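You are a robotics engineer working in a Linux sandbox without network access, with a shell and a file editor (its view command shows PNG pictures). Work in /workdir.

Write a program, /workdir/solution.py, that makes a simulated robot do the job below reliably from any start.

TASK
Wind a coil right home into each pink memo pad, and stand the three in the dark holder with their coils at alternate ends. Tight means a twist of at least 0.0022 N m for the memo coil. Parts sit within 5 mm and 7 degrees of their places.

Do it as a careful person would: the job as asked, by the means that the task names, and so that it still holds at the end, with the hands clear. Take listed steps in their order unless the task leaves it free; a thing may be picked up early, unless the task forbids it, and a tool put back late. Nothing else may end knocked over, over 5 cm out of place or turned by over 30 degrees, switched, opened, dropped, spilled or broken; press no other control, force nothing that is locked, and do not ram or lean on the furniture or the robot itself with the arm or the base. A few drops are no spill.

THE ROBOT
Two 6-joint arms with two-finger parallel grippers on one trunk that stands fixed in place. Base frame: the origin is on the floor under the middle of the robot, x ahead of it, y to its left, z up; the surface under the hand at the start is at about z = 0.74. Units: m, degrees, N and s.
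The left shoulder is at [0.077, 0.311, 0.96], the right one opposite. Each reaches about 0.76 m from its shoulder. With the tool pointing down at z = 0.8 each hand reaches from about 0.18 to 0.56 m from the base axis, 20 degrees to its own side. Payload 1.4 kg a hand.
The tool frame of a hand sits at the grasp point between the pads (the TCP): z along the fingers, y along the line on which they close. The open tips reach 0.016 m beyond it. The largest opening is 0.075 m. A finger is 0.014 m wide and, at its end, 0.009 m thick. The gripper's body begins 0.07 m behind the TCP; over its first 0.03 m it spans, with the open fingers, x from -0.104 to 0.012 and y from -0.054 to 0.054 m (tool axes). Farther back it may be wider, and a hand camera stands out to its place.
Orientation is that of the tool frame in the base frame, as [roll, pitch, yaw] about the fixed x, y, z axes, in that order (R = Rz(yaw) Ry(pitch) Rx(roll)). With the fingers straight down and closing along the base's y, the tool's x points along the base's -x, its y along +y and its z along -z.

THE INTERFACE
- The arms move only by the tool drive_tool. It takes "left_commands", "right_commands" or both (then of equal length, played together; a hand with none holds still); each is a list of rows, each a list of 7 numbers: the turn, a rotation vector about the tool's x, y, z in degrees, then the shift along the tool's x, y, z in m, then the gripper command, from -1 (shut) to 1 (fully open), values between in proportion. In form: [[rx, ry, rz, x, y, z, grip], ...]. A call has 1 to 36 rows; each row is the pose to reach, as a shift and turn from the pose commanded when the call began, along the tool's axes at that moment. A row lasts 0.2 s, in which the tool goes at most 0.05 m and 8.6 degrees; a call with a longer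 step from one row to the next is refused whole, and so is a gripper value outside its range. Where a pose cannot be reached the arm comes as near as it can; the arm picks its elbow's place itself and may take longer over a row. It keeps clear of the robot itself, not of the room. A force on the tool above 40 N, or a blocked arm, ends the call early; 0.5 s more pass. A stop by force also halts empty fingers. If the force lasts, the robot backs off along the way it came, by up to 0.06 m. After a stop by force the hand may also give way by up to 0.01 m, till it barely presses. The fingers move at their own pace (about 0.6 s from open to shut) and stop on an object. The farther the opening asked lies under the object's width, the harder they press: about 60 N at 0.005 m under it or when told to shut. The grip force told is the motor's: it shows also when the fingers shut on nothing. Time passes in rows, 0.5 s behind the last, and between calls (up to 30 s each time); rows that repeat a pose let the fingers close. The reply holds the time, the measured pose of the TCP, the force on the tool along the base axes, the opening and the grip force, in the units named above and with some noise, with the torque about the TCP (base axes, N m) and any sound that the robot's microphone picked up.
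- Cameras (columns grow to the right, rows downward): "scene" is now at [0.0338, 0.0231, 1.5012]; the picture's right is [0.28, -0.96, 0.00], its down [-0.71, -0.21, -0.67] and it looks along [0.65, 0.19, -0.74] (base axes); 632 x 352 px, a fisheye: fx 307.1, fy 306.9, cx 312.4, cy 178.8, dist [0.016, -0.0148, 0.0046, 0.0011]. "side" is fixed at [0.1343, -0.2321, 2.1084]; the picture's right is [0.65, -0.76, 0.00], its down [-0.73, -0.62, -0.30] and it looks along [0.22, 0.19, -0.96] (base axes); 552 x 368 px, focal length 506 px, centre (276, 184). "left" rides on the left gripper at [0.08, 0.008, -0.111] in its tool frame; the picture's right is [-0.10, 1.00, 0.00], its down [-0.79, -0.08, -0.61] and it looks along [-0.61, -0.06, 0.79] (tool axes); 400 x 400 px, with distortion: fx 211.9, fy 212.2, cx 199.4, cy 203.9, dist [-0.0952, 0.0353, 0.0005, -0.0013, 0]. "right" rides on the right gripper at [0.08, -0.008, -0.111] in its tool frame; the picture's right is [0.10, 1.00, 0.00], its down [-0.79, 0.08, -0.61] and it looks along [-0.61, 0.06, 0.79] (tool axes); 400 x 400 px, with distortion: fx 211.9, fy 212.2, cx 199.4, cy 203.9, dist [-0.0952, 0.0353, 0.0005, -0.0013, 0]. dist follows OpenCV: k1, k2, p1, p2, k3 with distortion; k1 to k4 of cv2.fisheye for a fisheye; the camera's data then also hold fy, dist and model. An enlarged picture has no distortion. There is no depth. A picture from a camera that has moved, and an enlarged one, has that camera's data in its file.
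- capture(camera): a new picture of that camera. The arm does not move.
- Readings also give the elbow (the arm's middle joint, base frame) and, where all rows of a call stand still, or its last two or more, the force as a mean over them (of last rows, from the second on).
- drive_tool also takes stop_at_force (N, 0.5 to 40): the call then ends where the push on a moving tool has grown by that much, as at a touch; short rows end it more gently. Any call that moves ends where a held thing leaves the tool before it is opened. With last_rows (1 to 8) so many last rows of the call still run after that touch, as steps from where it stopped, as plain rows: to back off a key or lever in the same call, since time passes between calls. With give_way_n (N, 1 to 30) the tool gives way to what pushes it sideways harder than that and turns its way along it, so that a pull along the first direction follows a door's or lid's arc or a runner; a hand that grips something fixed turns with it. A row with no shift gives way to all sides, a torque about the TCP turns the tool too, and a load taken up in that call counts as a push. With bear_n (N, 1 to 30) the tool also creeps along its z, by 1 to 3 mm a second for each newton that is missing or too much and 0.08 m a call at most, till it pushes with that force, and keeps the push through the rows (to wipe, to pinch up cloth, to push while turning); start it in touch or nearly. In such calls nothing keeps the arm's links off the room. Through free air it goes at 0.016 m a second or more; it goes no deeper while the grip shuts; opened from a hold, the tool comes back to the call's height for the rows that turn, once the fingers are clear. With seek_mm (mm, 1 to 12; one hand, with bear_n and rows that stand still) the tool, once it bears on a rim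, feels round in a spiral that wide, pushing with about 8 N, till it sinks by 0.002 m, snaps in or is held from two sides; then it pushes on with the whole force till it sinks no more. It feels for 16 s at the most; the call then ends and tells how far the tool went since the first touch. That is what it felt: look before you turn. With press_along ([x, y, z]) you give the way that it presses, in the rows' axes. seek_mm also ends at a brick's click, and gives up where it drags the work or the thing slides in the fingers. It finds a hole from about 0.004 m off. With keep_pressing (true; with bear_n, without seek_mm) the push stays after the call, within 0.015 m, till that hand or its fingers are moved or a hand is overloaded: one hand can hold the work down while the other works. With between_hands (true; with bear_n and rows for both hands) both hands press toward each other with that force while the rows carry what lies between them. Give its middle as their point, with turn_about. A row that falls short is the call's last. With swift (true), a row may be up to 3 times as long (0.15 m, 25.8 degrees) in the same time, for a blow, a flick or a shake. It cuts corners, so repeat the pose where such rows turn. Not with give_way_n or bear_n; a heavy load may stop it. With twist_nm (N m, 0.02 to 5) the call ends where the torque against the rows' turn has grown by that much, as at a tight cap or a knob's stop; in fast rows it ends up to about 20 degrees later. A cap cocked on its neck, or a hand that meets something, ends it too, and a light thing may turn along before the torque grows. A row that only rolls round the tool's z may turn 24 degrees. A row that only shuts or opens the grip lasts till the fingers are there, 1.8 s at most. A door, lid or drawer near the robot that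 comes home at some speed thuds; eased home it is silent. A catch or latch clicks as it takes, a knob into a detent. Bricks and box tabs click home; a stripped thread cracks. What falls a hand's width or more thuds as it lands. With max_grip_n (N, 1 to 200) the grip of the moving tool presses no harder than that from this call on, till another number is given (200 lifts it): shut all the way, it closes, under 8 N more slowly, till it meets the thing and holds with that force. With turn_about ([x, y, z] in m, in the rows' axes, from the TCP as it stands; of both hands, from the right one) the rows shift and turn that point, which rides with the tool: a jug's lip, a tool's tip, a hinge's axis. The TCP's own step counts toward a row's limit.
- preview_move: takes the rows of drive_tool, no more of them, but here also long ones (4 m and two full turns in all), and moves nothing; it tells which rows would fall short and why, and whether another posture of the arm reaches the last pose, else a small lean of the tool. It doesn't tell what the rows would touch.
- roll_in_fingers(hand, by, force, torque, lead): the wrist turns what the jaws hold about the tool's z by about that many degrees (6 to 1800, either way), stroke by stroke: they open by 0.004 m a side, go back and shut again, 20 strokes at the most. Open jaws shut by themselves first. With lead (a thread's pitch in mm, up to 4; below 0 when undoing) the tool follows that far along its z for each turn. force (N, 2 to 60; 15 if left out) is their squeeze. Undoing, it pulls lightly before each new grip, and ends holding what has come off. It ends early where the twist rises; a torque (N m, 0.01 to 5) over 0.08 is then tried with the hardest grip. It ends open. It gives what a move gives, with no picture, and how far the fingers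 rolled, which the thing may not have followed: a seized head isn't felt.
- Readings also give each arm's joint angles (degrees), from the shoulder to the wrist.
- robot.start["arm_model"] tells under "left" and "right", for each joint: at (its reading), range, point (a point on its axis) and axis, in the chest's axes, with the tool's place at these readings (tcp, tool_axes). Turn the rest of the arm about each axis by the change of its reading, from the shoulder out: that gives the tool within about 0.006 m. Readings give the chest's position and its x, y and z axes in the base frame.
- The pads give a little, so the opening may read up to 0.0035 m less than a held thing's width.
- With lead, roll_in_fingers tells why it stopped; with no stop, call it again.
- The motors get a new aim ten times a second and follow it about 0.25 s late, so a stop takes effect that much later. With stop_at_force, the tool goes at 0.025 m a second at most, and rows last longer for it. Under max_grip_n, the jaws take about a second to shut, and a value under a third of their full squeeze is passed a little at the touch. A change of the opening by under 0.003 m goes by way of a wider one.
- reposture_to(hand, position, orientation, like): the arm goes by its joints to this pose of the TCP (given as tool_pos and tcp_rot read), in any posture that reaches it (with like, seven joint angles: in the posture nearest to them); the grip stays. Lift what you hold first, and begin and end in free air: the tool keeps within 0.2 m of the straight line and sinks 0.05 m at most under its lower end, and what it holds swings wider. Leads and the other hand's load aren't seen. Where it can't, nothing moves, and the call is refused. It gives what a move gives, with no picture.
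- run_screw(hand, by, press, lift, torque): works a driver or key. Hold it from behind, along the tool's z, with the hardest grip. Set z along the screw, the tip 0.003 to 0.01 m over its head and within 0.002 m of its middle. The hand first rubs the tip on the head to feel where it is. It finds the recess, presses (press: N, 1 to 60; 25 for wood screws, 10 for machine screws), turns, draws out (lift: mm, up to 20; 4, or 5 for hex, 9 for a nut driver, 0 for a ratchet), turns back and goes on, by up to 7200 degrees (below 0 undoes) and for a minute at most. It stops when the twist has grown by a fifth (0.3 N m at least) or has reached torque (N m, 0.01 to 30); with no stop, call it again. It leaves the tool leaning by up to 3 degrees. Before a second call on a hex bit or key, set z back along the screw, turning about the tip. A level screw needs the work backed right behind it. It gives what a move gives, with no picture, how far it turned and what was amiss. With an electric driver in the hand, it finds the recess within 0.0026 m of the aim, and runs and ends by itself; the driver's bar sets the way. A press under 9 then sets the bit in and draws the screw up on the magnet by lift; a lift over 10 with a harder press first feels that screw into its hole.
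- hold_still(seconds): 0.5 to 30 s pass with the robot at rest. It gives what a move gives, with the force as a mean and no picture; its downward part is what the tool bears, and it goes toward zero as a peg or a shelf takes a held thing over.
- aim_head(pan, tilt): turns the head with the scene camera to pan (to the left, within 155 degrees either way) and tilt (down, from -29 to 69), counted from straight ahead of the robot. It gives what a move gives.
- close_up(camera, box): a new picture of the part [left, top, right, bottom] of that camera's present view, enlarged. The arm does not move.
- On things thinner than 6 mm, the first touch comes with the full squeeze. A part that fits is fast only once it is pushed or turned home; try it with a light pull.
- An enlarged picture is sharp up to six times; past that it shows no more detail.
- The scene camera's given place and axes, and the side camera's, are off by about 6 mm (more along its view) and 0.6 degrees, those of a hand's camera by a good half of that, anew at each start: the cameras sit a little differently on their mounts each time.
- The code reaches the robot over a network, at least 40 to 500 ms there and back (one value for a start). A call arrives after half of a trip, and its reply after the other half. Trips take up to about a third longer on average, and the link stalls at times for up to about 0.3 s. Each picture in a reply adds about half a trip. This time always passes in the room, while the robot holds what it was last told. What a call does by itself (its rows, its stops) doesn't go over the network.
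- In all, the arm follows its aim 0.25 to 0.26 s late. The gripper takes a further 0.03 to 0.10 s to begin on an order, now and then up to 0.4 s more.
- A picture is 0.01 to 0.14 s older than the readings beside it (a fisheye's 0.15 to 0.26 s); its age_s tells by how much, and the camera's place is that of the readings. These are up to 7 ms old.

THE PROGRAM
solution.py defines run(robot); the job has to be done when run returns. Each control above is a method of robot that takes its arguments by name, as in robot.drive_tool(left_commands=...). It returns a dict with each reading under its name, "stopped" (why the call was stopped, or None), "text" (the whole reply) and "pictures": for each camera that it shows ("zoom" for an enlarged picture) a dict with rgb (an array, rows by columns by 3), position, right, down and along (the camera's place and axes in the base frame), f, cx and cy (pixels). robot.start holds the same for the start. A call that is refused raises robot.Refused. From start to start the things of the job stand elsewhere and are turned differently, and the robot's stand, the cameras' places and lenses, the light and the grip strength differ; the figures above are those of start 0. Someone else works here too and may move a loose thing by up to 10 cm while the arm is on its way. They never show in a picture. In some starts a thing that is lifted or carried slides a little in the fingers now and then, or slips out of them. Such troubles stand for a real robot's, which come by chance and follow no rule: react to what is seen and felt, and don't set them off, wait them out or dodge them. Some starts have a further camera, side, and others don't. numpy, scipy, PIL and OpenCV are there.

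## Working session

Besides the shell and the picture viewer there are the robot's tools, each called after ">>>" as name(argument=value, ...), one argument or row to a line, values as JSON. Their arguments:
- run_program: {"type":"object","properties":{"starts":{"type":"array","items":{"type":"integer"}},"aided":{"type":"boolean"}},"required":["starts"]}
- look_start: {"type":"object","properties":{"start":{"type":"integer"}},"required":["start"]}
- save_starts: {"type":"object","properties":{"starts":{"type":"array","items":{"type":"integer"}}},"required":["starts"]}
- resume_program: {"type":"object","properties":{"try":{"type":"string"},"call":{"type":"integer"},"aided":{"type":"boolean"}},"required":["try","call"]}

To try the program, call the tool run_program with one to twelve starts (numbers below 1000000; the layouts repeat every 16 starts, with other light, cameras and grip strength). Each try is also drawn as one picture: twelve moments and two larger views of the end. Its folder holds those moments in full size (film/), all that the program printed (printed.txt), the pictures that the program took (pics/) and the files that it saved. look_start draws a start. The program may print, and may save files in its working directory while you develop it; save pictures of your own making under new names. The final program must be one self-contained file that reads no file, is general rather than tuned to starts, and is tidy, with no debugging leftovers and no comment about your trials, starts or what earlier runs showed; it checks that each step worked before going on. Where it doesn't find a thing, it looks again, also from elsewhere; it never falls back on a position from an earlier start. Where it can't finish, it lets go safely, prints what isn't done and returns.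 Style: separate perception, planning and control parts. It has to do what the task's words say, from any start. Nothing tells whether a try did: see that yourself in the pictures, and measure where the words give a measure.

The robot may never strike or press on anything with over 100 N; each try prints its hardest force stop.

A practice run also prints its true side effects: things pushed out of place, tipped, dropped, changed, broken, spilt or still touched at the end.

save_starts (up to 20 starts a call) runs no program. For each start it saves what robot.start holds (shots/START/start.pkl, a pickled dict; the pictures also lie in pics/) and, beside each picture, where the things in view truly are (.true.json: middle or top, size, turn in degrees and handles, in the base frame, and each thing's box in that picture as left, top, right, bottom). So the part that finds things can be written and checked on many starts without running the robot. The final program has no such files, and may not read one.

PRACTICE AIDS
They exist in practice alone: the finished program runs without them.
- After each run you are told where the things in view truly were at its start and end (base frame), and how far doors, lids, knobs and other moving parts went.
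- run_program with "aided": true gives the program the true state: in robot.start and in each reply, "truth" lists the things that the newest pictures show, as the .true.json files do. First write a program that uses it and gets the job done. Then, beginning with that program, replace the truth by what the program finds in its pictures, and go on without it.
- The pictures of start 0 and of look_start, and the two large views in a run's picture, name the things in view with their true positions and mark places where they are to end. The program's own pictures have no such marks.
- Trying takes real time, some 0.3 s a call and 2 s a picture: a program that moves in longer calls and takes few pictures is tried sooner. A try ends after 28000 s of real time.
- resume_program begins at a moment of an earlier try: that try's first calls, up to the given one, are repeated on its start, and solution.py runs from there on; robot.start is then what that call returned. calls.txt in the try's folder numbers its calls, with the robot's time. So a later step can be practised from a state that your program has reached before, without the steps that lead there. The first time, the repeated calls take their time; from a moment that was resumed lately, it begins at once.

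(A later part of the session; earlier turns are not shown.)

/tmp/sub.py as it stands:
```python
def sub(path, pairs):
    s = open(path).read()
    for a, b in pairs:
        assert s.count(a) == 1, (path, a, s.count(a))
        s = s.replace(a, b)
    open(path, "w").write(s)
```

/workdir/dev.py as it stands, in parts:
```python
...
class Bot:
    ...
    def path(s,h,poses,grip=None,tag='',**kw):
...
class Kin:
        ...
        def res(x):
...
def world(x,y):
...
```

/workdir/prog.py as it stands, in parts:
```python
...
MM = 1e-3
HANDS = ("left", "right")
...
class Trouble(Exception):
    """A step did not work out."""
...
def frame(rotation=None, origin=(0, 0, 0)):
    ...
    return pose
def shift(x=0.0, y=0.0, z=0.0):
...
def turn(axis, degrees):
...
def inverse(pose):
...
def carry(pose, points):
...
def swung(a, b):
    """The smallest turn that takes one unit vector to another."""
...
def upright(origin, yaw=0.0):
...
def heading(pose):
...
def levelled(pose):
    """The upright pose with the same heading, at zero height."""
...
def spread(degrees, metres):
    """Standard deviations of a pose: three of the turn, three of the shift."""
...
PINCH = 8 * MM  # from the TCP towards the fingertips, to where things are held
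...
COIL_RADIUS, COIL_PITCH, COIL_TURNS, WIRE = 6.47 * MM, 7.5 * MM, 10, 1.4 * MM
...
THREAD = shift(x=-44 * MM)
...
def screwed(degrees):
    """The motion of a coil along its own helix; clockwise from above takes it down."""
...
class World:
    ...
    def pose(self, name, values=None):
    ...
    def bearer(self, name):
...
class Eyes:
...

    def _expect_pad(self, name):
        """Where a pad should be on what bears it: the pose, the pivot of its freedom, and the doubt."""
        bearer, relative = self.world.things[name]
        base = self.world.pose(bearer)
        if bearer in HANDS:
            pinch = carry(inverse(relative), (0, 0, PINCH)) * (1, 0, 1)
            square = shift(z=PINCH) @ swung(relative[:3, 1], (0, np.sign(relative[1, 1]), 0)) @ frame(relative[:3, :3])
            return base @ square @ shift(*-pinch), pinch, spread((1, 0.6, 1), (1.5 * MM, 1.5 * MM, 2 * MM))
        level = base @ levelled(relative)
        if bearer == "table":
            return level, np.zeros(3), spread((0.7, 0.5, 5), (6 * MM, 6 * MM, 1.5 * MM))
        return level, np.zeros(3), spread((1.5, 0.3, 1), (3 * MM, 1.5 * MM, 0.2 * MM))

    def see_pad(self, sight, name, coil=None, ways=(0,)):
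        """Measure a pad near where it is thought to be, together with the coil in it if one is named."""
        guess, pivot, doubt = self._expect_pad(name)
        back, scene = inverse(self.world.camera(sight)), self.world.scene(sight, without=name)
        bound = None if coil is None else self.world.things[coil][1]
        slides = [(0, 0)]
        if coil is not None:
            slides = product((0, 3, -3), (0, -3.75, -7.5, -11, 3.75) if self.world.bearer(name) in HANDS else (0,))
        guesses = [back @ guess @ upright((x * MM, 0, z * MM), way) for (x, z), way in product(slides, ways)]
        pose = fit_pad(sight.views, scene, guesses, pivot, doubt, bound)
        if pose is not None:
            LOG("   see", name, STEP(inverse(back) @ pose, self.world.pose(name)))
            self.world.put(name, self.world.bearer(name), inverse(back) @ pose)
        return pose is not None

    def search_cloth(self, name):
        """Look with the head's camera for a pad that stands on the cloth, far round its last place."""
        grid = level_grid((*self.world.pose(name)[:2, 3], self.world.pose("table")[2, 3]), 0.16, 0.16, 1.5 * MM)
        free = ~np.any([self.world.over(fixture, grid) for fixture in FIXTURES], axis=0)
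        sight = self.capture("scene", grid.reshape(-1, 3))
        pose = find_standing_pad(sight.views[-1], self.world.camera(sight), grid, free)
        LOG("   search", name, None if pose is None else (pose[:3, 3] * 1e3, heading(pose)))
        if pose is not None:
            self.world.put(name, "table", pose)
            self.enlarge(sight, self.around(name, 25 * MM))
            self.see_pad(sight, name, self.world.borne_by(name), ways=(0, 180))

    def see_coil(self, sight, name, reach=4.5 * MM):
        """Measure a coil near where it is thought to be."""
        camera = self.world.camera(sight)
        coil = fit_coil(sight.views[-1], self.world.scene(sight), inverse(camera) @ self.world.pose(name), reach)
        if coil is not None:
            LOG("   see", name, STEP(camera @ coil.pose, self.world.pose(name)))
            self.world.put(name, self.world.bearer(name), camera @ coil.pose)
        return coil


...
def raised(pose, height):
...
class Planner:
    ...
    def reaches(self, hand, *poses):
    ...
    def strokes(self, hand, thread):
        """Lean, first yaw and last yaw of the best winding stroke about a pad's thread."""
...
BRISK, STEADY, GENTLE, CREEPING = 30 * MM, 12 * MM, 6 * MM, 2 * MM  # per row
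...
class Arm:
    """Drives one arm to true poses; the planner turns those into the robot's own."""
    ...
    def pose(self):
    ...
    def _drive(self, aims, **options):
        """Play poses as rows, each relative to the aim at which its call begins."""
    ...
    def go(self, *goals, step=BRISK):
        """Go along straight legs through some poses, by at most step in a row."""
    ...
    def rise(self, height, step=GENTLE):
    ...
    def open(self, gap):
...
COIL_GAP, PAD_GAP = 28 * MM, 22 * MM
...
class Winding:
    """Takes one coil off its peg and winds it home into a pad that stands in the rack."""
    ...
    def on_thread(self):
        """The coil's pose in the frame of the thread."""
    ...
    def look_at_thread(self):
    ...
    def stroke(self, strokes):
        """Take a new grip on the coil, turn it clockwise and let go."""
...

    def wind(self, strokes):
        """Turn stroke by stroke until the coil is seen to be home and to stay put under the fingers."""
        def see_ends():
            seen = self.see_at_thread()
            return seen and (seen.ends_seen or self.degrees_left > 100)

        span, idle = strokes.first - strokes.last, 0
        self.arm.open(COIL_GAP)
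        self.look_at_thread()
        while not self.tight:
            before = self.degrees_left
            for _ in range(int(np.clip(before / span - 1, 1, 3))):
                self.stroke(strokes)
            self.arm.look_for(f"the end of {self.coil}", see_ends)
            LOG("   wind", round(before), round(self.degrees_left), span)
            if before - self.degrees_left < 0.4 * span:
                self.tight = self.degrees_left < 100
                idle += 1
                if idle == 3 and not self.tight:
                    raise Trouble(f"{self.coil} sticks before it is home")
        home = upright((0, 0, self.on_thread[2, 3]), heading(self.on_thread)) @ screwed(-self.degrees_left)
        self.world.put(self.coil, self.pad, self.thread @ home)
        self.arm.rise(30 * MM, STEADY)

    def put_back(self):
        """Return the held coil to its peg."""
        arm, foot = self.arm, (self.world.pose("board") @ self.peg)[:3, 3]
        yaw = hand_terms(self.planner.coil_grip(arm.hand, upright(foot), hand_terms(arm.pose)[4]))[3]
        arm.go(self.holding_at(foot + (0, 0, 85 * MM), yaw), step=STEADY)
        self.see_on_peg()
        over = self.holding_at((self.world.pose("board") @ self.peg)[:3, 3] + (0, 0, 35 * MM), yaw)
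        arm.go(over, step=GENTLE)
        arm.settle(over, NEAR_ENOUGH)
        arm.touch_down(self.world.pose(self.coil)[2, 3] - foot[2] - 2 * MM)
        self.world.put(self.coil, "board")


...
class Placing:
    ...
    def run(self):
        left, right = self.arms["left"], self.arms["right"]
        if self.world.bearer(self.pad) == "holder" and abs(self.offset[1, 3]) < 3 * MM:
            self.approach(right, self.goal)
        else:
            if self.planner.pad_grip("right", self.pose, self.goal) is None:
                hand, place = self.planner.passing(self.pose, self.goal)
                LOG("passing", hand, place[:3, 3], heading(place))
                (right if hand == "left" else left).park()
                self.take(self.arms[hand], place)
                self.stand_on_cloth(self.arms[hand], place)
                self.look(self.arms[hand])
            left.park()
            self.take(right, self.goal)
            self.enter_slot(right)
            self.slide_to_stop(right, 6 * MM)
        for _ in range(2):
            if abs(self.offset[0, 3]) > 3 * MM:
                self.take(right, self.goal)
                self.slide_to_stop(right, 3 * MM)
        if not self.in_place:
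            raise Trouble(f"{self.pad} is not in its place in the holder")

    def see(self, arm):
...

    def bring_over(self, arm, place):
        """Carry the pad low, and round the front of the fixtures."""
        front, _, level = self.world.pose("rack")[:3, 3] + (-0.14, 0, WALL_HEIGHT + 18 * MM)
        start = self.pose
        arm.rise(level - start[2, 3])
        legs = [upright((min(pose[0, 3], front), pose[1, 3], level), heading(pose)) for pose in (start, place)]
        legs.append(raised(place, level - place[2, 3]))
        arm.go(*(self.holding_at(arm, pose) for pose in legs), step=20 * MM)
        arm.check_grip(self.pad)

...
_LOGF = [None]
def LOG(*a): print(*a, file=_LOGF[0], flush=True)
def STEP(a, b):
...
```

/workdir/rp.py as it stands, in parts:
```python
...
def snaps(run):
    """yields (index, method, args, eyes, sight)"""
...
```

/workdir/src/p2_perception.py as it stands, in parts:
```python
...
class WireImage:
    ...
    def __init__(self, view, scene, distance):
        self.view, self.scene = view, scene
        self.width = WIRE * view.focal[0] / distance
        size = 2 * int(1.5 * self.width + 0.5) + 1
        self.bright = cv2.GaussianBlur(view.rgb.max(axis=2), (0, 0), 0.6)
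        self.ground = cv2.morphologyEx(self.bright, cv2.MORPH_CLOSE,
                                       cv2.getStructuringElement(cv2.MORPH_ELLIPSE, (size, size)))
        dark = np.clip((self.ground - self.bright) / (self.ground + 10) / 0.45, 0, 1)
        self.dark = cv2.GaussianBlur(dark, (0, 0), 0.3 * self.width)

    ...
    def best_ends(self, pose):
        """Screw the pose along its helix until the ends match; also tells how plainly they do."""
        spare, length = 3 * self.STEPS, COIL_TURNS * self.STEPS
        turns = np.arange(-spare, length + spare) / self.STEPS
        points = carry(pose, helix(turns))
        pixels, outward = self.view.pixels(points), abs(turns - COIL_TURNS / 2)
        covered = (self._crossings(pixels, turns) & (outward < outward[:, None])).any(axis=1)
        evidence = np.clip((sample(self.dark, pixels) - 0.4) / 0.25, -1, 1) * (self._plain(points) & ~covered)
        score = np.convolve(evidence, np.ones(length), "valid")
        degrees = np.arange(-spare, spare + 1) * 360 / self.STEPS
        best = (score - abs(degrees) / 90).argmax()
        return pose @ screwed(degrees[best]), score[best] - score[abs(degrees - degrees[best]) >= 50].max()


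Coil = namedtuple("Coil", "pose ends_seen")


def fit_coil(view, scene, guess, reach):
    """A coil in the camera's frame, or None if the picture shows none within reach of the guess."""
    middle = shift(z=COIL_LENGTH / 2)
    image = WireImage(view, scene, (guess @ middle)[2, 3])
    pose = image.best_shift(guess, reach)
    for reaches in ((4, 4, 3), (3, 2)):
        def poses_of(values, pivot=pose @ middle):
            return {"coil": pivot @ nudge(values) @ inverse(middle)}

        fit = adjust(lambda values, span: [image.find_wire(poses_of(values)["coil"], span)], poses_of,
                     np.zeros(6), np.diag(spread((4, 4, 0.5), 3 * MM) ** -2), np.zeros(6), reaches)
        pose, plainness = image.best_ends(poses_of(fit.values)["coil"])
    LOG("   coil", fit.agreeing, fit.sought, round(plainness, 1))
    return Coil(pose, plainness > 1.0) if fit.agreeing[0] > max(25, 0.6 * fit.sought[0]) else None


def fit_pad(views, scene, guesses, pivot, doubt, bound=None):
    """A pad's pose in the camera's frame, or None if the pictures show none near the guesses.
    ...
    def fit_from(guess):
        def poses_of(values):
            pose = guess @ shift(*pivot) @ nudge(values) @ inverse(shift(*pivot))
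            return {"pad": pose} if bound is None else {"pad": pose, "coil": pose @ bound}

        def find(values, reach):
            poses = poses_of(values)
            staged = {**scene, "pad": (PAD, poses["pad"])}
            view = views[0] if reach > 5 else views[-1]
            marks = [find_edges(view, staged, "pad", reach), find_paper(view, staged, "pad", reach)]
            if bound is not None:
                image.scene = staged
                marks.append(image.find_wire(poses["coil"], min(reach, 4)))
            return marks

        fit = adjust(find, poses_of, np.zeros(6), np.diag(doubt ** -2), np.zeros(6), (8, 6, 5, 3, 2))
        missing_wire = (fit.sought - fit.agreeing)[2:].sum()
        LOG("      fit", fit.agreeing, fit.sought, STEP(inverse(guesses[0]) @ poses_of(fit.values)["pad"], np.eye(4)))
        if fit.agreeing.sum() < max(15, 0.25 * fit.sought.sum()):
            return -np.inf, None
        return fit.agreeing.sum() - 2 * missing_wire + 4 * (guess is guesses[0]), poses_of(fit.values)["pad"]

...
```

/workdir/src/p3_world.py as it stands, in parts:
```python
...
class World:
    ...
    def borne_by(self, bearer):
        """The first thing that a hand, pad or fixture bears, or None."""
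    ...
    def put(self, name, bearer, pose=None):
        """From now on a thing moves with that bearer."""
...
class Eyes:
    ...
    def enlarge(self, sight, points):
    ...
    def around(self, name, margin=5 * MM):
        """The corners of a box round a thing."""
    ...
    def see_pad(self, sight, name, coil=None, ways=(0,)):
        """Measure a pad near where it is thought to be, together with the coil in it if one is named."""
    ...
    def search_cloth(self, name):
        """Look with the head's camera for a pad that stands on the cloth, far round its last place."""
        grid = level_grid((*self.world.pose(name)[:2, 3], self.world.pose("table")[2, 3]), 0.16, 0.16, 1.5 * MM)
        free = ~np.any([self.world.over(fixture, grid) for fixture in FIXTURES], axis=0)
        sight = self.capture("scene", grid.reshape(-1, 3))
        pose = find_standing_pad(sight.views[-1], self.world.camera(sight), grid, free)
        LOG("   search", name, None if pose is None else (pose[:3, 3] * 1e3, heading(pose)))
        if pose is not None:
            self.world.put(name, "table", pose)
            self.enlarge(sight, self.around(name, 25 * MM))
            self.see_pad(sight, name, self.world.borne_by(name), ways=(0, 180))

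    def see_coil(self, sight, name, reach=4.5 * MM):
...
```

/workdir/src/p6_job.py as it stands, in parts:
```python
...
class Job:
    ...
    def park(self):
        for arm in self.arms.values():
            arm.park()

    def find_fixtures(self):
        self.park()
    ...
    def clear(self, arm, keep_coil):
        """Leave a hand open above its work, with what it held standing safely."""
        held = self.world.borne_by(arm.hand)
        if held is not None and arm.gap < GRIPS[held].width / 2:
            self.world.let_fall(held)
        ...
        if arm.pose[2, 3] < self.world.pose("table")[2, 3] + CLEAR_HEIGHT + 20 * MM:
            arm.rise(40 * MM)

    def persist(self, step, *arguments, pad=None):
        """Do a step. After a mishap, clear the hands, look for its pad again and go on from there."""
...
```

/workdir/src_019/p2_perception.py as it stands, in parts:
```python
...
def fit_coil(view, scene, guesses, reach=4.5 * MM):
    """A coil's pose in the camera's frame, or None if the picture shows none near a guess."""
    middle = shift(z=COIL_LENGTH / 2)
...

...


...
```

```bash
cd /workdir
python3 - <<'E'
import sys; sys.path.insert(0, "/tmp")
from sub import sub
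sub("src/p6_job.py", [
('''            arm.rise(40 * MM)

''', '''            with suppress(Trouble):
                arm.rise(40 * MM)

'''),
('''            for arm in self.arms.values():
                with suppress(*self.mishaps):
                    self.clear(arm, keep_coil=True)
''', '''            for arm in self.arms.values():
                self.clear(arm, keep_coil=True)
'''),
])
sub("src/p3_world.py", [
('''            self.world.put(name, "table", pose)
            self.enlarge(sight, self.around(name, 25 * MM))
            self.see_pad(sight, name, self.world.borne_by(name), ways=(0, 180))
''', '''            before = self.world.things[name]
            self.world.put(name, "table", pose)
            self.enlarge(sight, self.around(name, 25 * MM))
            if not self.see_pad(sight, name, self.world.borne_by(name), ways=(0, 180)):
                self.world.things[name] = before
''')])
import re,glob
for f in sorted(glob.glob('runs/01[89]_start*/log.txt')):
    pl=None; out=[]; fresh=False
    for l in open(f):
        m=re.match(r'   coil \[(\d+)\] \[(\d+)\] (\S+)',l)
        if m: pl=m.group(3)
        if l.startswith('bind'): out.append('|')
        m=re.match(r'   wind (\S+) (\S+)',l)
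        if m and int(m.group(2))<100: out.append(pl)
    print(f[5:16],' '.join(out))
E
```

```text
019_start12 | 2.7 4.2 | 4.7 0.5 0.6 | 5.0 3.7
019_start13 | 4.5 1.7 2.0 | 0.3 1.7 | 3.8 1.4 1.9
019_start14 | 0.9 1.4 | 1.6 1.6 | 4.9 1.1 1.2
019_start15 | 4.1 1.9 | 1.3 0.5 | 4.1 1.1 1.9
019_start16 | 3.8 4.8 | 1.2 1.7 | 5.0 4.6
019_start17 | 2.0 2.0 | 1.0 0.6 | 0.4 0.7
019_start18 | 0.3 0.4 | 0.9 0.1 | 1.4 2.4
019_start19 | 2.8 1.4 | 0.3 1.7 | 0.1 0.8
019_start20 | 5.0 0.5 0.6 | -0.2 1.1 | 0.5 1.0
019_start21 | 0.9 1.0 | 4.4 1.6 | 1.3 0.1
019_start22 | 0.8 1.0 | -0.5 0.1 | 5.0 4.0
019_start23 | 2.2 0.4 | 1.0 -0.5 | 1.1 2.0
```

```bash
cd /workdir
python3 - <<'E'
import sys; sys.path.insert(0, "/tmp")
from sub import sub
s = open("src/p6_job.py").read()
a = s.index("    def wind(self, strokes):"); b = s.index("    def put_back(self):")
s = s[:a] + '''    def wind(self, strokes):
        """Turn stroke by stroke until the coil stays put under the fingers, tighten it, and see that it is home."""
        advance = span = strokes.first - strokes.last
        self.arm.open(COIL_GAP)
        self.look_at_thread()
        while advance > 0.4 * span:
            before = self.degrees_left
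            for _ in range(int(np.clip(before / span - 1, 1, 3))):
                self.stroke(strokes)
            self.look_at_thread()
            advance = before - self.degrees_left
            LOG("   wind", round(before), round(self.degrees_left), span)
        stopped_at = self.degrees_left
        self.stroke(strokes)
        self.arm.rise(30 * MM, STEADY)
        self.look_at_thread()
        LOG("   home", round(self.degrees_left))
        if max(stopped_at, self.degrees_left) > 100:
            raise Trouble(f"{self.coil} stopped before it was home")
        home = upright((0, 0, self.on_thread[2, 3]), heading(self.on_thread)) @ screwed(-self.degrees_left)
        self.world.put(self.coil, self.pad, self.thread @ home)
        self.tight = True

''' + s[b:]
open("src/p6_job.py", "w").write(s)
sub("src/p2_perception.py", [
('''        """Screw the pose along its helix until the ends match; also tells how plainly they do."""''',
 '''        """Screw the pose along its helix until the wire's ends match the picture."""'''),
('''        best = (score - abs(degrees) / 90).argmax()
        return pose @ screwed(degrees[best]), score[best] - score[abs(degrees - degrees[best]) >= 50].max()
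''', '''        best = (score - abs(degrees) / 90).argmax()
        LOG("   plain", round(score[best] - score[abs(degrees - degrees[best]) >= 50].max(), 1))
        return pose @ screwed(degrees[best])
'''),
('''Coil = namedtuple("Coil", "pose ends_seen")


''', ''),
('''    """A coil in the camera's frame, or None if''', '''    """A coil's pose in the camera's frame, or None if'''),
('''        pose, plainness = image.best_ends(poses_of(fit.values)["coil"])
    LOG("   coil", fit.agreeing, fit.sought, round(plainness, 1))
    return Coil(pose, plainness > 1.0) if fit''', '''        pose = image.best_ends(poses_of(fit.values)["coil"])
    LOG("   coil", fit.agreeing, fit.sought)
    return pose if fit'''),
])
sub("src/p3_world.py", [
('''        coil = fit_coil(sight.views[-1]''', '''        pose = fit_coil(sight.views[-1]'''),
('''        if coil is not None:
            LOG("   see", name, STEP(camera @ coil.pose, self.world.pose(name)))
            self.world.put(name, self.world.bearer(name), camera @ coil.pose)
        return coil
''', '''        if pose is not None:
            LOG("   see", name, STEP(camera @ pose, self.world.pose(name)))
            self.world.put(name, self.world.bearer(name), camera @ pose)
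        return pose is not None
''')])
E
./dv.sh; python3 -c "import prog"; tail -12 rp.py
cat > /tmp/edge.py <<'E'
import sys; sys.path.insert(0,'/workdir')
import prog, rp, numpy as np, io, copy
from prog import *
prog._LOGF[0]=io.StringIO()
n=0
for i,m,a,eyes,sight in rp.snaps('019_start12'):
    n+=1
    if n not in (1,2,3,20,60,70,80,90): continue
    w=eyes.world; name=a[0]; keep=dict(w.things); res=[]
    for d in [(0,0,0),(0.02,0,0),(0,0.02,0),(0,-0.027,0),(0.08,0.03,0),(-0.3,0.3,0),(0,0,0.5)]:
        w.things=dict(keep); w.put(name,w.bearer(name),shift(*d)@w.pose(name))
        try:
            r=getattr(eyes,m)(sight,*a); res.append((r, round(np.linalg.norm((w.pose(name)-w.pose(keep[name][0])@keep[name][1])[:3,3])*1e3)))
        except Exception as e: res.append(repr(e)[:60])
    print(i,m,a,w.bearer(name),res)
E
python3 /tmp/edge.py
```

```text
    for i,m,a,st in pickle.load(open(f'/workdir/runs/{run}/snaps.pkl','rb')):
        def make(i=i,st=st):
            import copy
            w=World(start); st=copy.deepcopy(st)
            w.values,w.covariance,w.things,w.playing=st['values'],st['covariance'],st['things'],st['playing']
            w.arms={h:ArmState(*x) for h,x in st['arms'].items()}
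            k=i
            while t[k][0]!='capture': k-=1
            pose=picture_pose(pic(t,k))
            return Eyes(None,w),Sight(t[k][1]['camera'],pose,[View(pic(t,j),pose) for j in range(k,i+1) if t[j][0] in('capture','close_up')]),t[i][2].get('truth')
        yield i,m,a,make
if __name__=='__main__': main()Traceback (most recent call last):
  File "/tmp/edge.py", line 6, in <module>
    for i,m,a,eyes,sight in rp.snaps('019_start12'):
        ^^^^^^^^^^^^^^^^
ValueError: not enough values to unpack (expected 5, got 4)
```

```bash
cd /workdir
cat > /tmp/edge.py <<'E'
import sys; sys.path.insert(0,'/workdir')
import prog, rp, numpy as np, io, copy
from prog import *
prog._LOGF[0]=io.StringIO()
S=list(rp.snaps('019_start12')); print(len(S))
for n in (0,1,2,20,len(S)-1,len(S)-4,len(S)-8,len(S)-15,len(S)-22):
    i,m,a,make=S[n]; res=[]
    for d in [(0,0,0),(0.02,0,0),(0,0.015,0),(0,-0.027,0),(0.08,0.03,0),(-0.3,0.3,0),(0,0,0.5)]:
        eyes,sight,_=make(); w=eyes.world; name=a[0]; p0=w.pose(name)
        w.put(name,w.bearer(name),shift(*d)@w.pose(name))
        try:
            r=getattr(eyes,m)(sight,*a); res.append(round(np.linalg.norm((w.pose(name)-p0)[:3,3])*1e3) if r else '-')
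        except Exception as e: res.append(repr(e)[:40])
    print(i,m,a,w.bearer(name),res)
E
python3 /tmp/edge.py
```

```text
98
33 see_coil ('coil 1',) board [1, '-', '-', '-', '-', 'error("OpenCV(4.12.0) /io/opencv/modules', 'error("OpenCV(4.12.0) /io/opencv/modules']
41 see_pad ('pad 1',) rack [1, 2, '-', '-', '-', '-', 1]
41 see_coil ('coil 1',) left [1, '-', '-', '-', '-', 'error("OpenCV(4.12.0) /io/opencv/modules', 'error("OpenCV(4.12.0) /io/opencv/modules']
145 see_coil ('coil 1',) pad 1 [0, '-', 0, '-', '-', 'error("OpenCV(4.12.0) /io/opencv/modules', 'error("OpenCV(4.12.0) /io/opencv/modules']
520 see_pad ('pad 2', 'coil 2') holder [2, 11, '-', 31, '-', '-', 2]
502 see_pad ('pad 2', 'coil 2') right [2, 17, 2, 2, '-', 'error("OpenCV(4.12.0) /io/opencv/modules', 'error("OpenCV(4.12.0) /io/opencv/modules']
472 see_pad ('pad 2', 'coil 2') rack [0, 23, '-', '-', '-', 'error("OpenCV(4.12.0) /io/opencv/modules', 0]
431 see_pad ('pad 3', 'coil 3') right [0, 15, 1, 0, '-', 'error("OpenCV(4.12.0) /io/opencv/modules', 'error("OpenCV(4.12.0) /io/opencv/modules']
384 see_pad ('pad 1', 'coil 1') right [0, 11, 0, 0, '-', 'error("OpenCV(4.12.0) /io/opencv/modules', 'error("OpenCV(4.12.0) /io/opencv/modules']
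```

```bash
cd /workdir
python3 - <<'E'
import re,glob,numpy as np
R=[];U=[]
for f in sorted(glob.glob('runs/019_start*/log.txt')):
    g=[]
    for n,l in enumerate(open(f)):
        m=re.match(r'\s+fit \[([^\]]*)\] \[([^\]]*)\]',l)
        if m: g.append((np.array(m.group(1).split(),int),np.array(m.group(2).split(),int)))
        elif g:
            sc=[a.sum()-2*(s-a)[2:].sum()+4*(k==0) for k,(a,s) in enumerate(g)]
            a,s=g[int(np.argmax(sc))]
            (R if len(a)==3 else U).append((a,s,f[5:16],n)); g=[]
print(len(R),len(U))
for key,name in ((lambda r:r[0][2]/max(r[1][2],1),'wire'),(lambda r:r[0].sum()/r[1].sum(),'total'),(lambda r:r[1][2],'wire sought')):
    R.sort(key=key); print(name,[round(float(key(R[int(q*len(R))])),2) for q in (0,.01,.05,.25,.5)], R[:2])
U.sort(key=lambda r:r[0].sum()/r[1].sum()); print([round(float(U[int(q*len(U))][0].sum()/U[int(q*len(U))][1].sum()),2) for q in (0,.01,.05,.25,.5)],U[:2])
E
cat > /tmp/edge2.py <<'E'
import sys; sys.path.insert(0,'/workdir')
import prog, rp, numpy as np, io, copy, re
from prog import *
S=list(rp.snaps('019_start12'))
for n in [len(S)-k for k in (1,4,8,9,10,11,15,22)]:
    i,m,a,make=S[n]
    for d in [(0.02,0,0),(-0.012,0,0),(0,-0.027,0)]:
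        eyes,sight,_=make(); w=eyes.world; name=a[0]; p0=w.pose(name)
        w.put(name,w.bearer(name),w.pose(name)@shift(*d)); prog._LOGF[0]=io.StringIO()
        r=getattr(eyes,m)(sight,*a); e=round(np.linalg.norm((w.pose(name)-p0)[:3,3])*1e3)
        if r and e>4:
            g=[(np.array(x.split(),int),np.array(y.split(),int)) for x,y in re.findall(r'fit \[([^\]]*)\] \[([^\]]*)\]',prog._LOGF[0].getvalue())]
            sc=[a_.sum()-2*(s-a_)[2:].sum()+4*(k==0) if a_.sum()>=max(15,.25*s.sum()) else -999 for k,(a_,s) in enumerate(g)]
            print(i,w.bearer(name),d,e,g[int(np.argmax(sc))])
E
python3 /tmp/edge2.py
```

```text
349 377
wire [0.57, 0.8, 0.87, 0.95, 0.98] [(array([46, 67, 29]), array([100,  95,  51]), '019_start19', 856), (array([13, 42, 76]), array([56, 83, 98]), '019_start16', 820)]
total [0.51, 0.54, 0.57, 0.61, 0.66] [(array([12, 38, 60]), array([57, 95, 62]), '019_start13', 685), (array([10, 43, 62]), array([58, 91, 67]), '019_start15', 687)]
wire sought [13.0, 13.0, 15.0, 56.0, 74.0] [(array([30, 67, 13]), array([58, 91, 13]), '019_start13', 1216), (array([39, 69, 13]), array([58, 91, 13]), '019_start13', 1098)]
[0.33, 0.48, 0.71, 0.81, 0.84] [(array([26,  3]), array([48, 39]), '019_start23', 204), (array([31,  5]), array([49, 37]), '019_start20', 218)]
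520 holder (0.02, 0, 0) 16 (array([37, 50, 17]), array([85, 83, 57]))
520 holder (-0.012, 0, 0) 10 (array([35, 58, 58]), array([72, 95, 99]))
502 right (0.02, 0, 0) 18 (array([24, 32,  9]), array([56, 83, 20]))
472 rack (0.02, 0, 0) 23 (array([59, 52,  7]), array([97, 91, 45]))
472 rack (-0.012, 0, 0) 5 (array([41, 61, 32]), array([89, 95, 75]))
467 holder (0.02, 0, 0) 19 (array([42, 70, 10]), array([67, 91, 53]))
467 holder (-0.012, 0, 0) 13 (array([37, 51,  1]), array([88, 95,  6]))
459 right (0.02, 0, 0) 14 (array([ 8, 41, 24]), array([29, 94, 75]))
459 right (-0.012, 0, 0) 16 (array([18, 27,  0]), array([63, 95,  2]))
455 right (0.02, 0, 0) 18 (array([ 7, 38, 41]), array([38, 95, 91]))
455 right (-0.012, 0, 0) 14 (array([15, 29,  1]), array([66, 95,  2]))
431 right (0.02, 0, 0) 15 (array([13, 44, 27]), array([35, 95, 78]))
431 right (-0.012, 0, 0) 13 (array([18, 33,  3]), array([65, 95,  5]))
384 right (0.02, 0, 0) 10 (array([ 8, 55, 57]), array([ 26,  95, 106]))
384 right (-0.012, 0, 0) 18 (array([24, 31, 18]), array([59, 88, 47]))
```

```bash
cd /workdir
python3 - <<'E'
import sys; sys.path.insert(0, "/tmp")
from sub import sub
sub("src/p2_perception.py", [
('''        self.width = WIRE * view.focal[0] / distance
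''', '''        self.width = WIRE * view.focal[0] / max(distance, 0.05)
'''),
('''        missing_wire = (fit.sought - fit.agreeing)[2:].sum()
''', '''        wire, missing_wire = fit.agreeing[2:].sum(), (fit.sought - fit.agreeing)[2:].sum()
'''),
('''        if fit.agreeing.sum() < max(15, 0.25 * fit.sought.sum()):
            return -np.inf, None
''', '''        if fit.agreeing.sum() < max(15, 0.25 * fit.sought.sum()) or (bound is not None and wire < max(6, missing_wire)):
            return -np.inf, None
'''),
])
s = open("src/p3_world.py").read()
a = s.index("    def _expect_pad(self, name):"); b = s.index("    def search_cloth(self, name):")
s = s[:a] + '''    def _expect_pad(self, name):
        """Where a pad may be on what bears it: poses, the likeliest first; the pivot of its freedom; the doubt."""
        bearer, relative = self.world.things[name]
        along, upward, pivot = (0, 3, -3), (0,), np.zeros(3)
        if bearer in HANDS:
            upward, pivot = (0, -3.75, -7.5, -11, 3.75), carry(inverse(relative), (0, 0, PINCH)) * (1, 0, 1)
            square = swung(relative[:3, 1], (0, np.sign(relative[1, 1]), 0)) @ frame(relative[:3, :3])
            relative, doubt = shift(z=PINCH) @ square @ shift(*-pivot), spread((1, 0.6, 1), (1.5 * MM, 1.5 * MM, 2 * MM))
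        elif bearer == "table":
            along += (9, -9, 15, -15)
            relative, doubt = levelled(relative), spread((0.7, 0.5, 5), (6 * MM, 6 * MM, 1.5 * MM))
        else:
            relative, doubt = levelled(relative), spread((1.5, 0.3, 1), (3 * MM, 1.5 * MM, 0.2 * MM))
        pose = self.world.pose(bearer) @ relative
        return [pose @ shift(x * MM, 0, z * MM) for x, z in product(along, upward)], pivot, doubt

    def see_pad(self, sight, name, coil=None, ways=(0,)):
        """Measure a pad near where it is thought to be, together with the coil in it if one is named."""
        poses, pivot, doubt = self._expect_pad(name)
        camera, scene = self.world.camera(sight), self.world.scene(sight, without=name)
        guesses = [inverse(camera) @ pose @ turn("z", way) for pose, way in product(poses, ways)]
        if coil is None:
            pose = fit_pad(sight.views, scene, guesses[:1], pivot, doubt)
        else:
            pose = fit_pad(sight.views, scene, guesses, pivot, doubt, self.world.things[coil][1])
        if pose is not None:
            LOG("   see", name, STEP(camera @ pose, self.world.pose(name)))
            self.world.put(name, self.world.bearer(name), camera @ pose)
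        return pose is not None

''' + s[b:]
open("src/p3_world.py", "w").write(s)
E
cat > src/faults.py <<'E'

# ---- development only: injected faults ----
FAULTS = ["coil_early", "pad_early", "moved1", "moved2", "moved3", "entry_miss", "slot_miss", "give_up", "see_fail", "pad_holder", "pad_carry", "coil_carry"]
def _pick():
    for k, f in enumerate(FAULTS):
        try:
            _os.close(_os.open("/tmp/fault_%d" % k, _os.O_CREAT | _os.O_EXCL)); return f
        except FileExistsError: pass
def _drop(arm):
    arm.open(24 * MM); arm.grip = -1.0; arm._drive([arm.aim] * 4)
    raise Trouble("injected drop")
def _once(cls, name, new, nth=0):
    old = getattr(cls, name); n = [0]
    def f(self, *a, **k):
        n[0] += 1
        return new(old, self, *a, **k) if n[0] - 1 == nth else old(self, *a, **k)
    setattr(cls, name, f)
def _inject(f):
    print("FAULT", f)
    if f in ("coil_early", "pad_early"):
        old = Arm.shut_on; done = []
        def shut_on(self, name):
            old(self, name)
            if not done and name.startswith(f[:3]):
                done.append(1); self.world.put(name, self.hand); self.rise(12 * MM); _drop(self)
        Arm.shut_on = shut_on
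    if f.startswith("moved"):
        d, yaw = {"moved1": ((-0.04, 0.08, 0), 35), "moved2": ((-0.02, -0.09, 0), 70), "moved3": ((0.003, -0.02, 0), 5)}[f]
        def new(old, self, arm, place):
            other = shift(*d) @ place @ turn("z", yaw); grip = inverse(self.pose) @ arm.pose
            if not self.planner.reaches(arm.hand, other @ grip, raised(other @ grip, 0.055)): other = shift(*(np.array(d) * (1, -1, 1))) @ place @ turn("z", yaw)
            old(self, arm, other); print("moved to", other[:3, 3], heading(other))
            _once(Placing, "look", lambda o, s, a: s.world.put(s.pad, "table", place))
        _once(Placing, "stand_on_cloth", new)
    if f == "entry_miss":
        def new(old, self, strokes):
            global THREAD
            keep = THREAD; THREAD = keep @ shift(x=-0.009)
            try: old(self, strokes)
            finally: THREAD = keep
        _once(Winding, "enter", new)
    if f == "slot_miss":
        def new(old, self, arm, aside):
            old(self, arm, aside); raise Trouble("injected")
        _once(Placing, "line_up", new, 2)
    if f == "give_up":
        def look(self): raise Trouble("injected")
        old = Winding.look_at_thread
        Winding.look_at_thread = lambda self: look(self) if self.coil == "coil 2" else old(self)
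    if f == "see_fail":
        old = Arm.look_for; n = [0]
        def look_for(self, name, see):
            n[0] += 1; fails = [0 if self.is_shut else (2, 0, 0, 3, 0, 0, 0, 9, 0, 0, 0)[n[0] % 11]]
            def see2():
                fails[0] -= 1
                return fails[0] < 0 and see()
            return old(self, name, see2)
        Arm.look_for = look_for
    if f == "pad_holder":
        def new(old, self, arm, aside):
            old(self, arm, aside); _drop(arm)
        _once(Placing, "line_up", new)
    if f == "pad_carry":
        def new(old, self, arm, place):
            old(self, arm, place); _drop(arm)
        _once(Placing, "bring_over", new)
    if f == "coil_carry":
        def new(old, self, strokes):
            self.arm.go(shift(y=-0.05) @ self.arm.pose); _drop(self.arm)
        _once(Winding, "enter", new)
_run_dev = run
def run(robot):
    _inject(FAULT or _pick()); _run_dev(robot)
FAULT = None
E
rm -f /tmp/fault_*; ./build.sh solution.py src/dev.py src/faults.py; cp solution.py prog.py; python3 -c "import prog"; python3 /tmp/edge.py
```

```text
98
33 see_coil ('coil 1',) board [1, '-', '-', '-', '-', '-', '-']
41 see_pad ('pad 1',) rack [1, 2, '-', '-', '-', '-', 1]
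41 see_coil ('coil 1',) left [1, '-', '-', '-', '-', '-', '-']
145 see_coil ('coil 1',) pad 1 [0, '-', 0, '-', '-', '-', '-']
520 see_pad ('pad 2', 'coil 2') holder [2, 11, '-', '-', '-', '-', 2]
502 see_pad ('pad 2', 'coil 2') right [2, 17, 2, 2, '-', '-', '-']
472 see_pad ('pad 2', 'coil 2') rack [0, '-', '-', '-', '-', '-', 0]
431 see_pad ('pad 3', 'coil 3') right [0, '-', 1, 0, '-', '-', '-']
384 see_pad ('pad 1', 'coil 1') right [0, '-', 0, 0, '-', '-', '-']
```

>>> run_program(
  starts=[24,25,26,27,28,29,30,31,32,33,34,35],
  aided=true,
)

```text
start 24: the program ran to its end; ended at 1439 s after 579 calls; force stops 0; side effects: none; picture: runs/020_start24/film.png
truly, at the start (base frame, m): punched memo pad middle [0.515, 0.025, 0.781], turned 0.0 degrees; punched memo pad middle [0.515, 0.08, 0.781], turned 0.0 degrees; punched memo pad middle [0.515, 0.135, 0.781], turned 0.0 degrees; memo coil middle [0.475, 0.25, 0.79], turned -90.0 degrees; memo coil middle [0.525, 0.25, 0.79], turned -90.0 degrees; memo coil middle [0.575, 0.25, 0.79], turned -90.0 degrees
truly, at the end (base frame, m): punched memo pad middle [0.513, -0.254, 0.781], turned 0.0 degrees; punched memo pad middle [0.516, -0.22, 0.781], turned -180.0 degrees; punched memo pad middle [0.513, -0.186, 0.781], turned 0.0 degrees; memo coil middle [0.469, -0.253, 0.792], turned -69.0 degrees; memo coil middle [0.56, -0.22, 0.792], turned 111.0 degrees; memo coil middle [0.469, -0.186, 0.792], turned -69.0 degrees
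FAULT pad_holder
Trying again: injected drop
Done: three bound pads stand in the holder.
real 1023 s

start 25: the program ran to its end; ended at 1291 s after 510 calls; force stops 0; side effects: none; picture: runs/020_start25/film.png
truly, at the start (base frame, m): punched memo pad middle [0.515, 0.025, 0.781], turned 0.0 degrees; punched memo pad middle [0.515, 0.08, 0.781], turned 0.0 degrees; punched memo pad middle [0.515, 0.135, 0.781], turned 0.0 degrees; memo coil middle [0.475, 0.25, 0.79], turned -90.0 degrees; memo coil middle [0.525, 0.25, 0.79], turned -90.0 degrees; memo coil middle [0.575, 0.25, 0.79], turned -90.0 degrees
truly, at the end (base frame, m): punched memo pad middle [0.512, -0.254, 0.781], turned 0.0 degrees; punched memo pad middle [0.516, -0.22, 0.781], turned 180.0 degrees; punched memo pad middle [0.513, -0.187, 0.781], turned 0.0 degrees; memo coil middle [0.468, -0.254, 0.792], turned -69.0 degrees; memo coil middle [0.56, -0.22, 0.792], turned 110.0 degrees; memo coil middle [0.469, -0.187, 0.792], turned -69.0 degrees
FAULT moved2
moved to [ 0.33 -0.07  0.74] 10.00000000000001
Trying again: pad 3 was not found
Done: three bound pads stand in the holder.
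real 926 s

start 26: the program ran to its end; ended at 1292 s after 527 calls; force stops 0; side effects: none; picture: runs/020_start26/film.png
truly, at the start (base frame, m): punched memo pad middle [0.465, 0.125, 0.781], turned 0.0 degrees; punched memo pad middle [0.465, 0.18, 0.781], turned 0.0 degrees; punched memo pad middle [0.465, 0.235, 0.781], turned 0.0 degrees; memo coil middle [0.425, 0.35, 0.79], turned -90.0 degrees; memo coil middle [0.475, 0.35, 0.79], turned -90.0 degrees; memo coil middle [0.525, 0.35, 0.79], turned -90.0 degrees
truly, at the end (base frame, m): punched memo pad middle [0.463, -0.154, 0.781], turned -1.0 degrees; punched memo pad middle [0.466, -0.12, 0.781], turned -180.0 degrees; punched memo pad middle [0.463, -0.086, 0.781], turned 0.0 degrees; memo coil middle [0.419, -0.154, 0.792], turned -70.0 degrees; memo coil middle [0.51, -0.12, 0.792], turned 111.0 degrees; memo coil middle [0.419, -0.086, 0.792], turned -66.0 degrees
FAULT moved1
moved to [0.26 0.1  0.74] -24.999999999999993
Trying again: pad 1 was not found
Done: three bound pads stand in the holder.
real 945 s

start 27: the program ran to its end; ended at 1353 s after 522 calls; force stops 0; side effects: none; picture: runs/020_start27/film.png
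truly, at the start (base frame, m): punched memo pad middle [0.515, 0.025, 0.781], turned 0.0 degrees; punched memo pad middle [0.515, 0.08, 0.781], turned 0.0 degrees; punched memo pad middle [0.515, 0.135, 0.781], turned 0.0 degrees; memo coil middle [0.475, 0.25, 0.79], turned -90.0 degrees; memo coil middle [0.525, 0.25, 0.79], turned -90.0 degrees; memo coil middle [0.575, 0.25, 0.79], turned -90.0 degrees
truly, at the end (base frame, m): punched memo pad middle [0.513, -0.254, 0.781], turned 0.0 degrees; punched memo pad middle [0.517, -0.22, 0.781], turned 180.0 degrees; punched memo pad middle [0.514, -0.186, 0.781], turned 0.0 degrees; memo coil middle [0.469, -0.254, 0.792], turned -69.0 degrees; memo coil middle [0.561, -0.22, 0.792], turned 112.0 degrees; memo coil middle [0.47, -0.186, 0.792], turned -31.0 degrees
FAULT pad_early
Trying again: injected drop
Done: three bound pads stand in the holder.
real 985 s

start 28: the program ran to its end; ended at 1317 s after 514 calls; force stops 0; side effects: none; picture: runs/020_start28/film.png
truly, at the start (base frame, m): punched memo pad middle [0.515, -0.025, 0.781], turned 0.0 degrees; punched memo pad middle [0.515, 0.03, 0.781], turned 0.0 degrees; punched memo pad middle [0.515, 0.085, 0.781], turned 0.0 degrees; memo coil middle [0.475, 0.2, 0.79], turned -90.0 degrees; memo coil middle [0.525, 0.2, 0.79], turned -90.0 degrees; memo coil middle [0.575, 0.2, 0.79], turned -90.0 degrees
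truly, at the end (base frame, m): punched memo pad middle [0.514, -0.304, 0.781], turned 0.0 degrees; punched memo pad middle [0.516, -0.27, 0.781], turned 180.0 degrees; punched memo pad middle [0.514, -0.236, 0.781], turned 0.0 degrees; memo coil middle [0.47, -0.304, 0.792], turned -79.0 degrees; memo coil middle [0.56, -0.271, 0.792], turned 111.0 degrees; memo coil middle [0.47, -0.236, 0.792], turned -70.0 degrees
FAULT pad_carry
Trying again: injected drop
Done: three bound pads stand in the holder.
real 931 s

start 29: the program ran to its end; ended at 197 s after 92 calls; force stops 0; side effects: none; picture: runs/020_start29/film.png
truly, at the start (base frame, m): punched memo pad middle [0.465, 0.125, 0.781], turned 0.0 degrees; punched memo pad middle [0.465, 0.18, 0.781], turned 0.0 degrees; punched memo pad middle [0.465, 0.235, 0.781], turned 0.0 degrees; memo coil middle [0.425, 0.35, 0.79], turned -90.0 degrees; memo coil middle [0.475, 0.35, 0.79], turned -90.0 degrees; memo coil middle [0.525, 0.35, 0.79], turned -90.0 degrees
truly, at the end (base frame, m): punched memo pad middle [0.465, 0.125, 0.781], turned 0.0 degrees; punched memo pad middle [0.465, 0.18, 0.781], turned 0.0 degrees; punched memo pad middle [0.465, 0.235, 0.781], turned 0.0 degrees; memo coil middle [0.455, 0.288, 0.747], turned 93.0 degrees; memo coil middle [0.475, 0.35, 0.79], turned -89.0 degrees; memo coil middle [0.525, 0.35, 0.79], turned -90.0 degrees
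FAULT coil_carry
Trying again: injected drop
Trying again: coil 1 was not found
Trying again: coil 1 was not found
Giving up: coil 1 was not found
Not done: coil 1 is not wound home into pad 1; pad 1 does not stand in its place in the holder; coil 2 is not wound home into pad 2; pad 2 does not stand in its place in the holder; coil 3 is not wound home into pad 3; pad 3 does not stand in its place in the holder
real 225 s

start 30: the program ran to its end; ended at 1303 s after 523 calls; force stops 0; side effects: none; picture: runs/020_start30/film.png
truly, at the start (base frame, m): punched memo pad middle [0.515, 0.075, 0.781], turned 0.0 degrees; punched memo pad middle [0.515, 0.13, 0.781], turned 0.0 degrees; punched memo pad middle [0.515, 0.185, 0.781], turned 0.0 degrees; memo coil middle [0.475, 0.3, 0.79], turned -90.0 degrees; memo coil middle [0.525, 0.3, 0.79], turned -90.0 degrees; memo coil middle [0.575, 0.3, 0.79], turned -90.0 degrees
truly, at the end (base frame, m): punched memo pad middle [0.513, -0.204, 0.781], turned 0.0 degrees; punched memo pad middle [0.516, -0.171, 0.781], turned 180.0 degrees; punched memo pad middle [0.513, -0.136, 0.781], turned 0.0 degrees; memo coil middle [0.469, -0.204, 0.792], turned -67.0 degrees; memo coil middle [0.56, -0.171, 0.792], turned 110.0 degrees; memo coil middle [0.469, -0.136, 0.792], turned -70.0 degrees
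FAULT moved3
moved to [0.35 0.   0.74] -54.99999999999999
Done: three bound pads stand in the holder.
real 977 s

start 31: the program ran to its end; ended at 141 s after 77 calls; force stops 0; side effects: none; picture: runs/020_start31/film.png
truly, at the start (base frame, m): punched memo pad middle [0.465, 0.125, 0.781], turned 0.0 degrees; punched memo pad middle [0.465, 0.18, 0.781], turned 0.0 degrees; punched memo pad middle [0.465, 0.235, 0.781], turned 0.0 degrees; memo coil middle [0.425, 0.35, 0.79], turned -90.0 degrees; memo coil middle [0.475, 0.35, 0.79], turned -90.0 degrees; memo coil middle [0.525, 0.35, 0.79], turned -90.0 degrees
truly, at the end (base frame, m): punched memo pad middle [0.465, 0.125, 0.781], turned 0.0 degrees; punched memo pad middle [0.465, 0.18, 0.781], turned 0.0 degrees; punched memo pad middle [0.465, 0.235, 0.781], turned 0.0 degrees; memo coil middle [0.425, 0.349, 0.79], turned 5.0 degrees; memo coil middle [0.475, 0.35, 0.79], turned -90.0 degrees; memo coil middle [0.525, 0.35, 0.79], turned -90.0 degrees
FAULT coil_early
Trying again: injected drop
Trying again: the left arm was stopped: stopped in row 7 (left hand): the held thing left the tool; the commanded pose is now the measured one
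Trying again: coil 1 was not found
Giving up: coil 1 was not found
Not done: coil 1 is not wound home into pad 1; pad 1 does not stand in its place in the holder; coil 2 is not wound home into pad 2; pad 2 does not stand in its place in the holder; coil 3 is not wound home into pad 3; pad 3 does not stand in its place in the holder
real 209 s

start 32: the program ran to its end; ended at 405 s after 169 calls; force stops 0; side effects: none; picture: runs/020_start32/film.png
truly, at the start (base frame, m): punched memo pad middle [0.515, -0.025, 0.781], turned 0.0 degrees; punched memo pad middle [0.515, 0.03, 0.781], turned 0.0 degrees; punched memo pad middle [0.515, 0.085, 0.781], turned 0.0 degrees; memo coil middle [0.475, 0.2, 0.79], turned -90.0 degrees; memo coil middle [0.525, 0.2, 0.79], turned -90.0 degrees; memo coil middle [0.575, 0.2, 0.79], turned -90.0 degrees
truly, at the end (base frame, m): punched memo pad middle [0.515, -0.025, 0.781], turned -1.0 degrees; punched memo pad middle [0.515, 0.03, 0.781], turned 0.0 degrees; punched memo pad middle [0.515, 0.085, 0.781], turned 0.0 degrees; memo coil middle [0.471, -0.025, 0.792], turned -80.0 degrees; memo coil middle [0.526, 0.2, 0.79], turned -89.0 degrees; memo coil middle [0.575, 0.2, 0.79], turned -90.0 degrees
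FAULT give_up
Trying again: injected
Trying again: injected
Trying again: injected
Giving up: injected
Not done: pad 1 does not stand in its place in the holder; coil 2 is not wound home into pad 2; pad 2 does not stand in its place in the holder; coil 3 is not wound home into pad 3; pad 3 does not stand in its place in the holder
real 344 s

start 33: the program ran to its end; ended at 201 s after 112 calls; force stops 0; side effects: none; picture: runs/020_start33/film.png
truly, at the start (base frame, m): punched memo pad middle [0.515, -0.025, 0.781], turned 0.0 degrees; punched memo pad middle [0.515, 0.03, 0.781], turned 0.0 degrees; punched memo pad middle [0.515, 0.085, 0.781], turned 0.0 degrees; memo coil middle [0.475, 0.2, 0.79], turned -90.0 degrees; memo coil middle [0.525, 0.2, 0.79], turned -90.0 degrees; memo coil middle [0.575, 0.2, 0.79], turned -90.0 degrees
truly, at the end (base frame, m): punched memo pad middle [0.516, -0.026, 0.781], turned 0.0 degrees; punched memo pad middle [0.515, 0.03, 0.781], turned 0.0 degrees; punched memo pad middle [0.515, 0.085, 0.781], turned 0.0 degrees; memo coil middle [0.475, -0.014, 0.79], turned 25.0 degrees; memo coil middle [0.525, 0.2, 0.79], turned -90.0 degrees; memo coil middle [0.575, 0.2, 0.79], turned -90.0 degrees
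FAULT entry_miss
Trying again: coil 1 at pad 1 was not found
Trying again: coil 1 at pad 1 was not found
Trying again: coil 1 at pad 1 was not found
Giving up: coil 1 at pad 1 was not found
Not done: coil 1 is not wound home into pad 1; pad 1 does not stand in its place in the holder; coil 2 is not wound home into pad 2; pad 2 does not stand in its place in the holder; coil 3 is not wound home into pad 3; pad 3 does not stand in its place in the holder
real 252 s

start 34: the program ran to its end; ended at 1330 s after 547 calls; force stops 0; side effects: none; picture: runs/020_start34/film.png
truly, at the start (base frame, m): punched memo pad middle [0.515, 0.025, 0.781], turned 0.0 degrees; punched memo pad middle [0.515, 0.08, 0.781], turned 0.0 degrees; punched memo pad middle [0.515, 0.135, 0.781], turned 0.0 degrees; memo coil middle [0.475, 0.25, 0.79], turned -90.0 degrees; memo coil middle [0.525, 0.25, 0.79], turned -90.0 degrees; memo coil middle [0.575, 0.25, 0.79], turned -90.0 degrees
truly, at the end (base frame, m): punched memo pad middle [0.513, -0.254, 0.781], turned 0.0 degrees; punched memo pad middle [0.517, -0.221, 0.781], turned 180.0 degrees; punched memo pad middle [0.514, -0.186, 0.781], turned 0.0 degrees; memo coil middle [0.469, -0.254, 0.792], turned -69.0 degrees; memo coil middle [0.561, -0.221, 0.792], turned 112.0 degrees; memo coil middle [0.47, -0.186, 0.792], turned -50.0 degrees
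FAULT slot_miss
Trying again: injected
Done: three bound pads stand in the holder.
real 966 s

start 35: the program ran to its end; ended at 1446 s after 539 calls; force stops 0; side effects: none; picture: runs/020_start35/film.png
truly, at the start (base frame, m): punched memo pad middle [0.515, 0.075, 0.781], turned 0.0 degrees; punched memo pad middle [0.515, 0.13, 0.781], turned 0.0 degrees; punched memo pad middle [0.515, 0.185, 0.781], turned 0.0 degrees; memo coil middle [0.475, 0.3, 0.79], turned -90.0 degrees; memo coil middle [0.525, 0.3, 0.79], turned -90.0 degrees; memo coil middle [0.575, 0.3, 0.79], turned -90.0 degrees
truly, at the end (base frame, m): punched memo pad middle [0.513, -0.204, 0.781], turned 0.0 degrees; punched memo pad middle [0.515, -0.17, 0.781], turned 179.0 degrees; punched memo pad middle [0.513, -0.136, 0.781], turned 0.0 degrees; memo coil middle [0.469, -0.205, 0.792], turned -69.0 degrees; memo coil middle [0.559, -0.171, 0.792], turned 109.0 degrees; memo coil middle [0.469, -0.136, 0.792], turned -51.0 degrees
FAULT see_fail
Trying again: coil 1 at pad 1 was not found
Trying again: coil 3 was not found
Trying again: coil 3 at pad 3 was not found
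Trying again: pad 3 was not found
Done: three bound pads stand in the holder.
real 940 s
```

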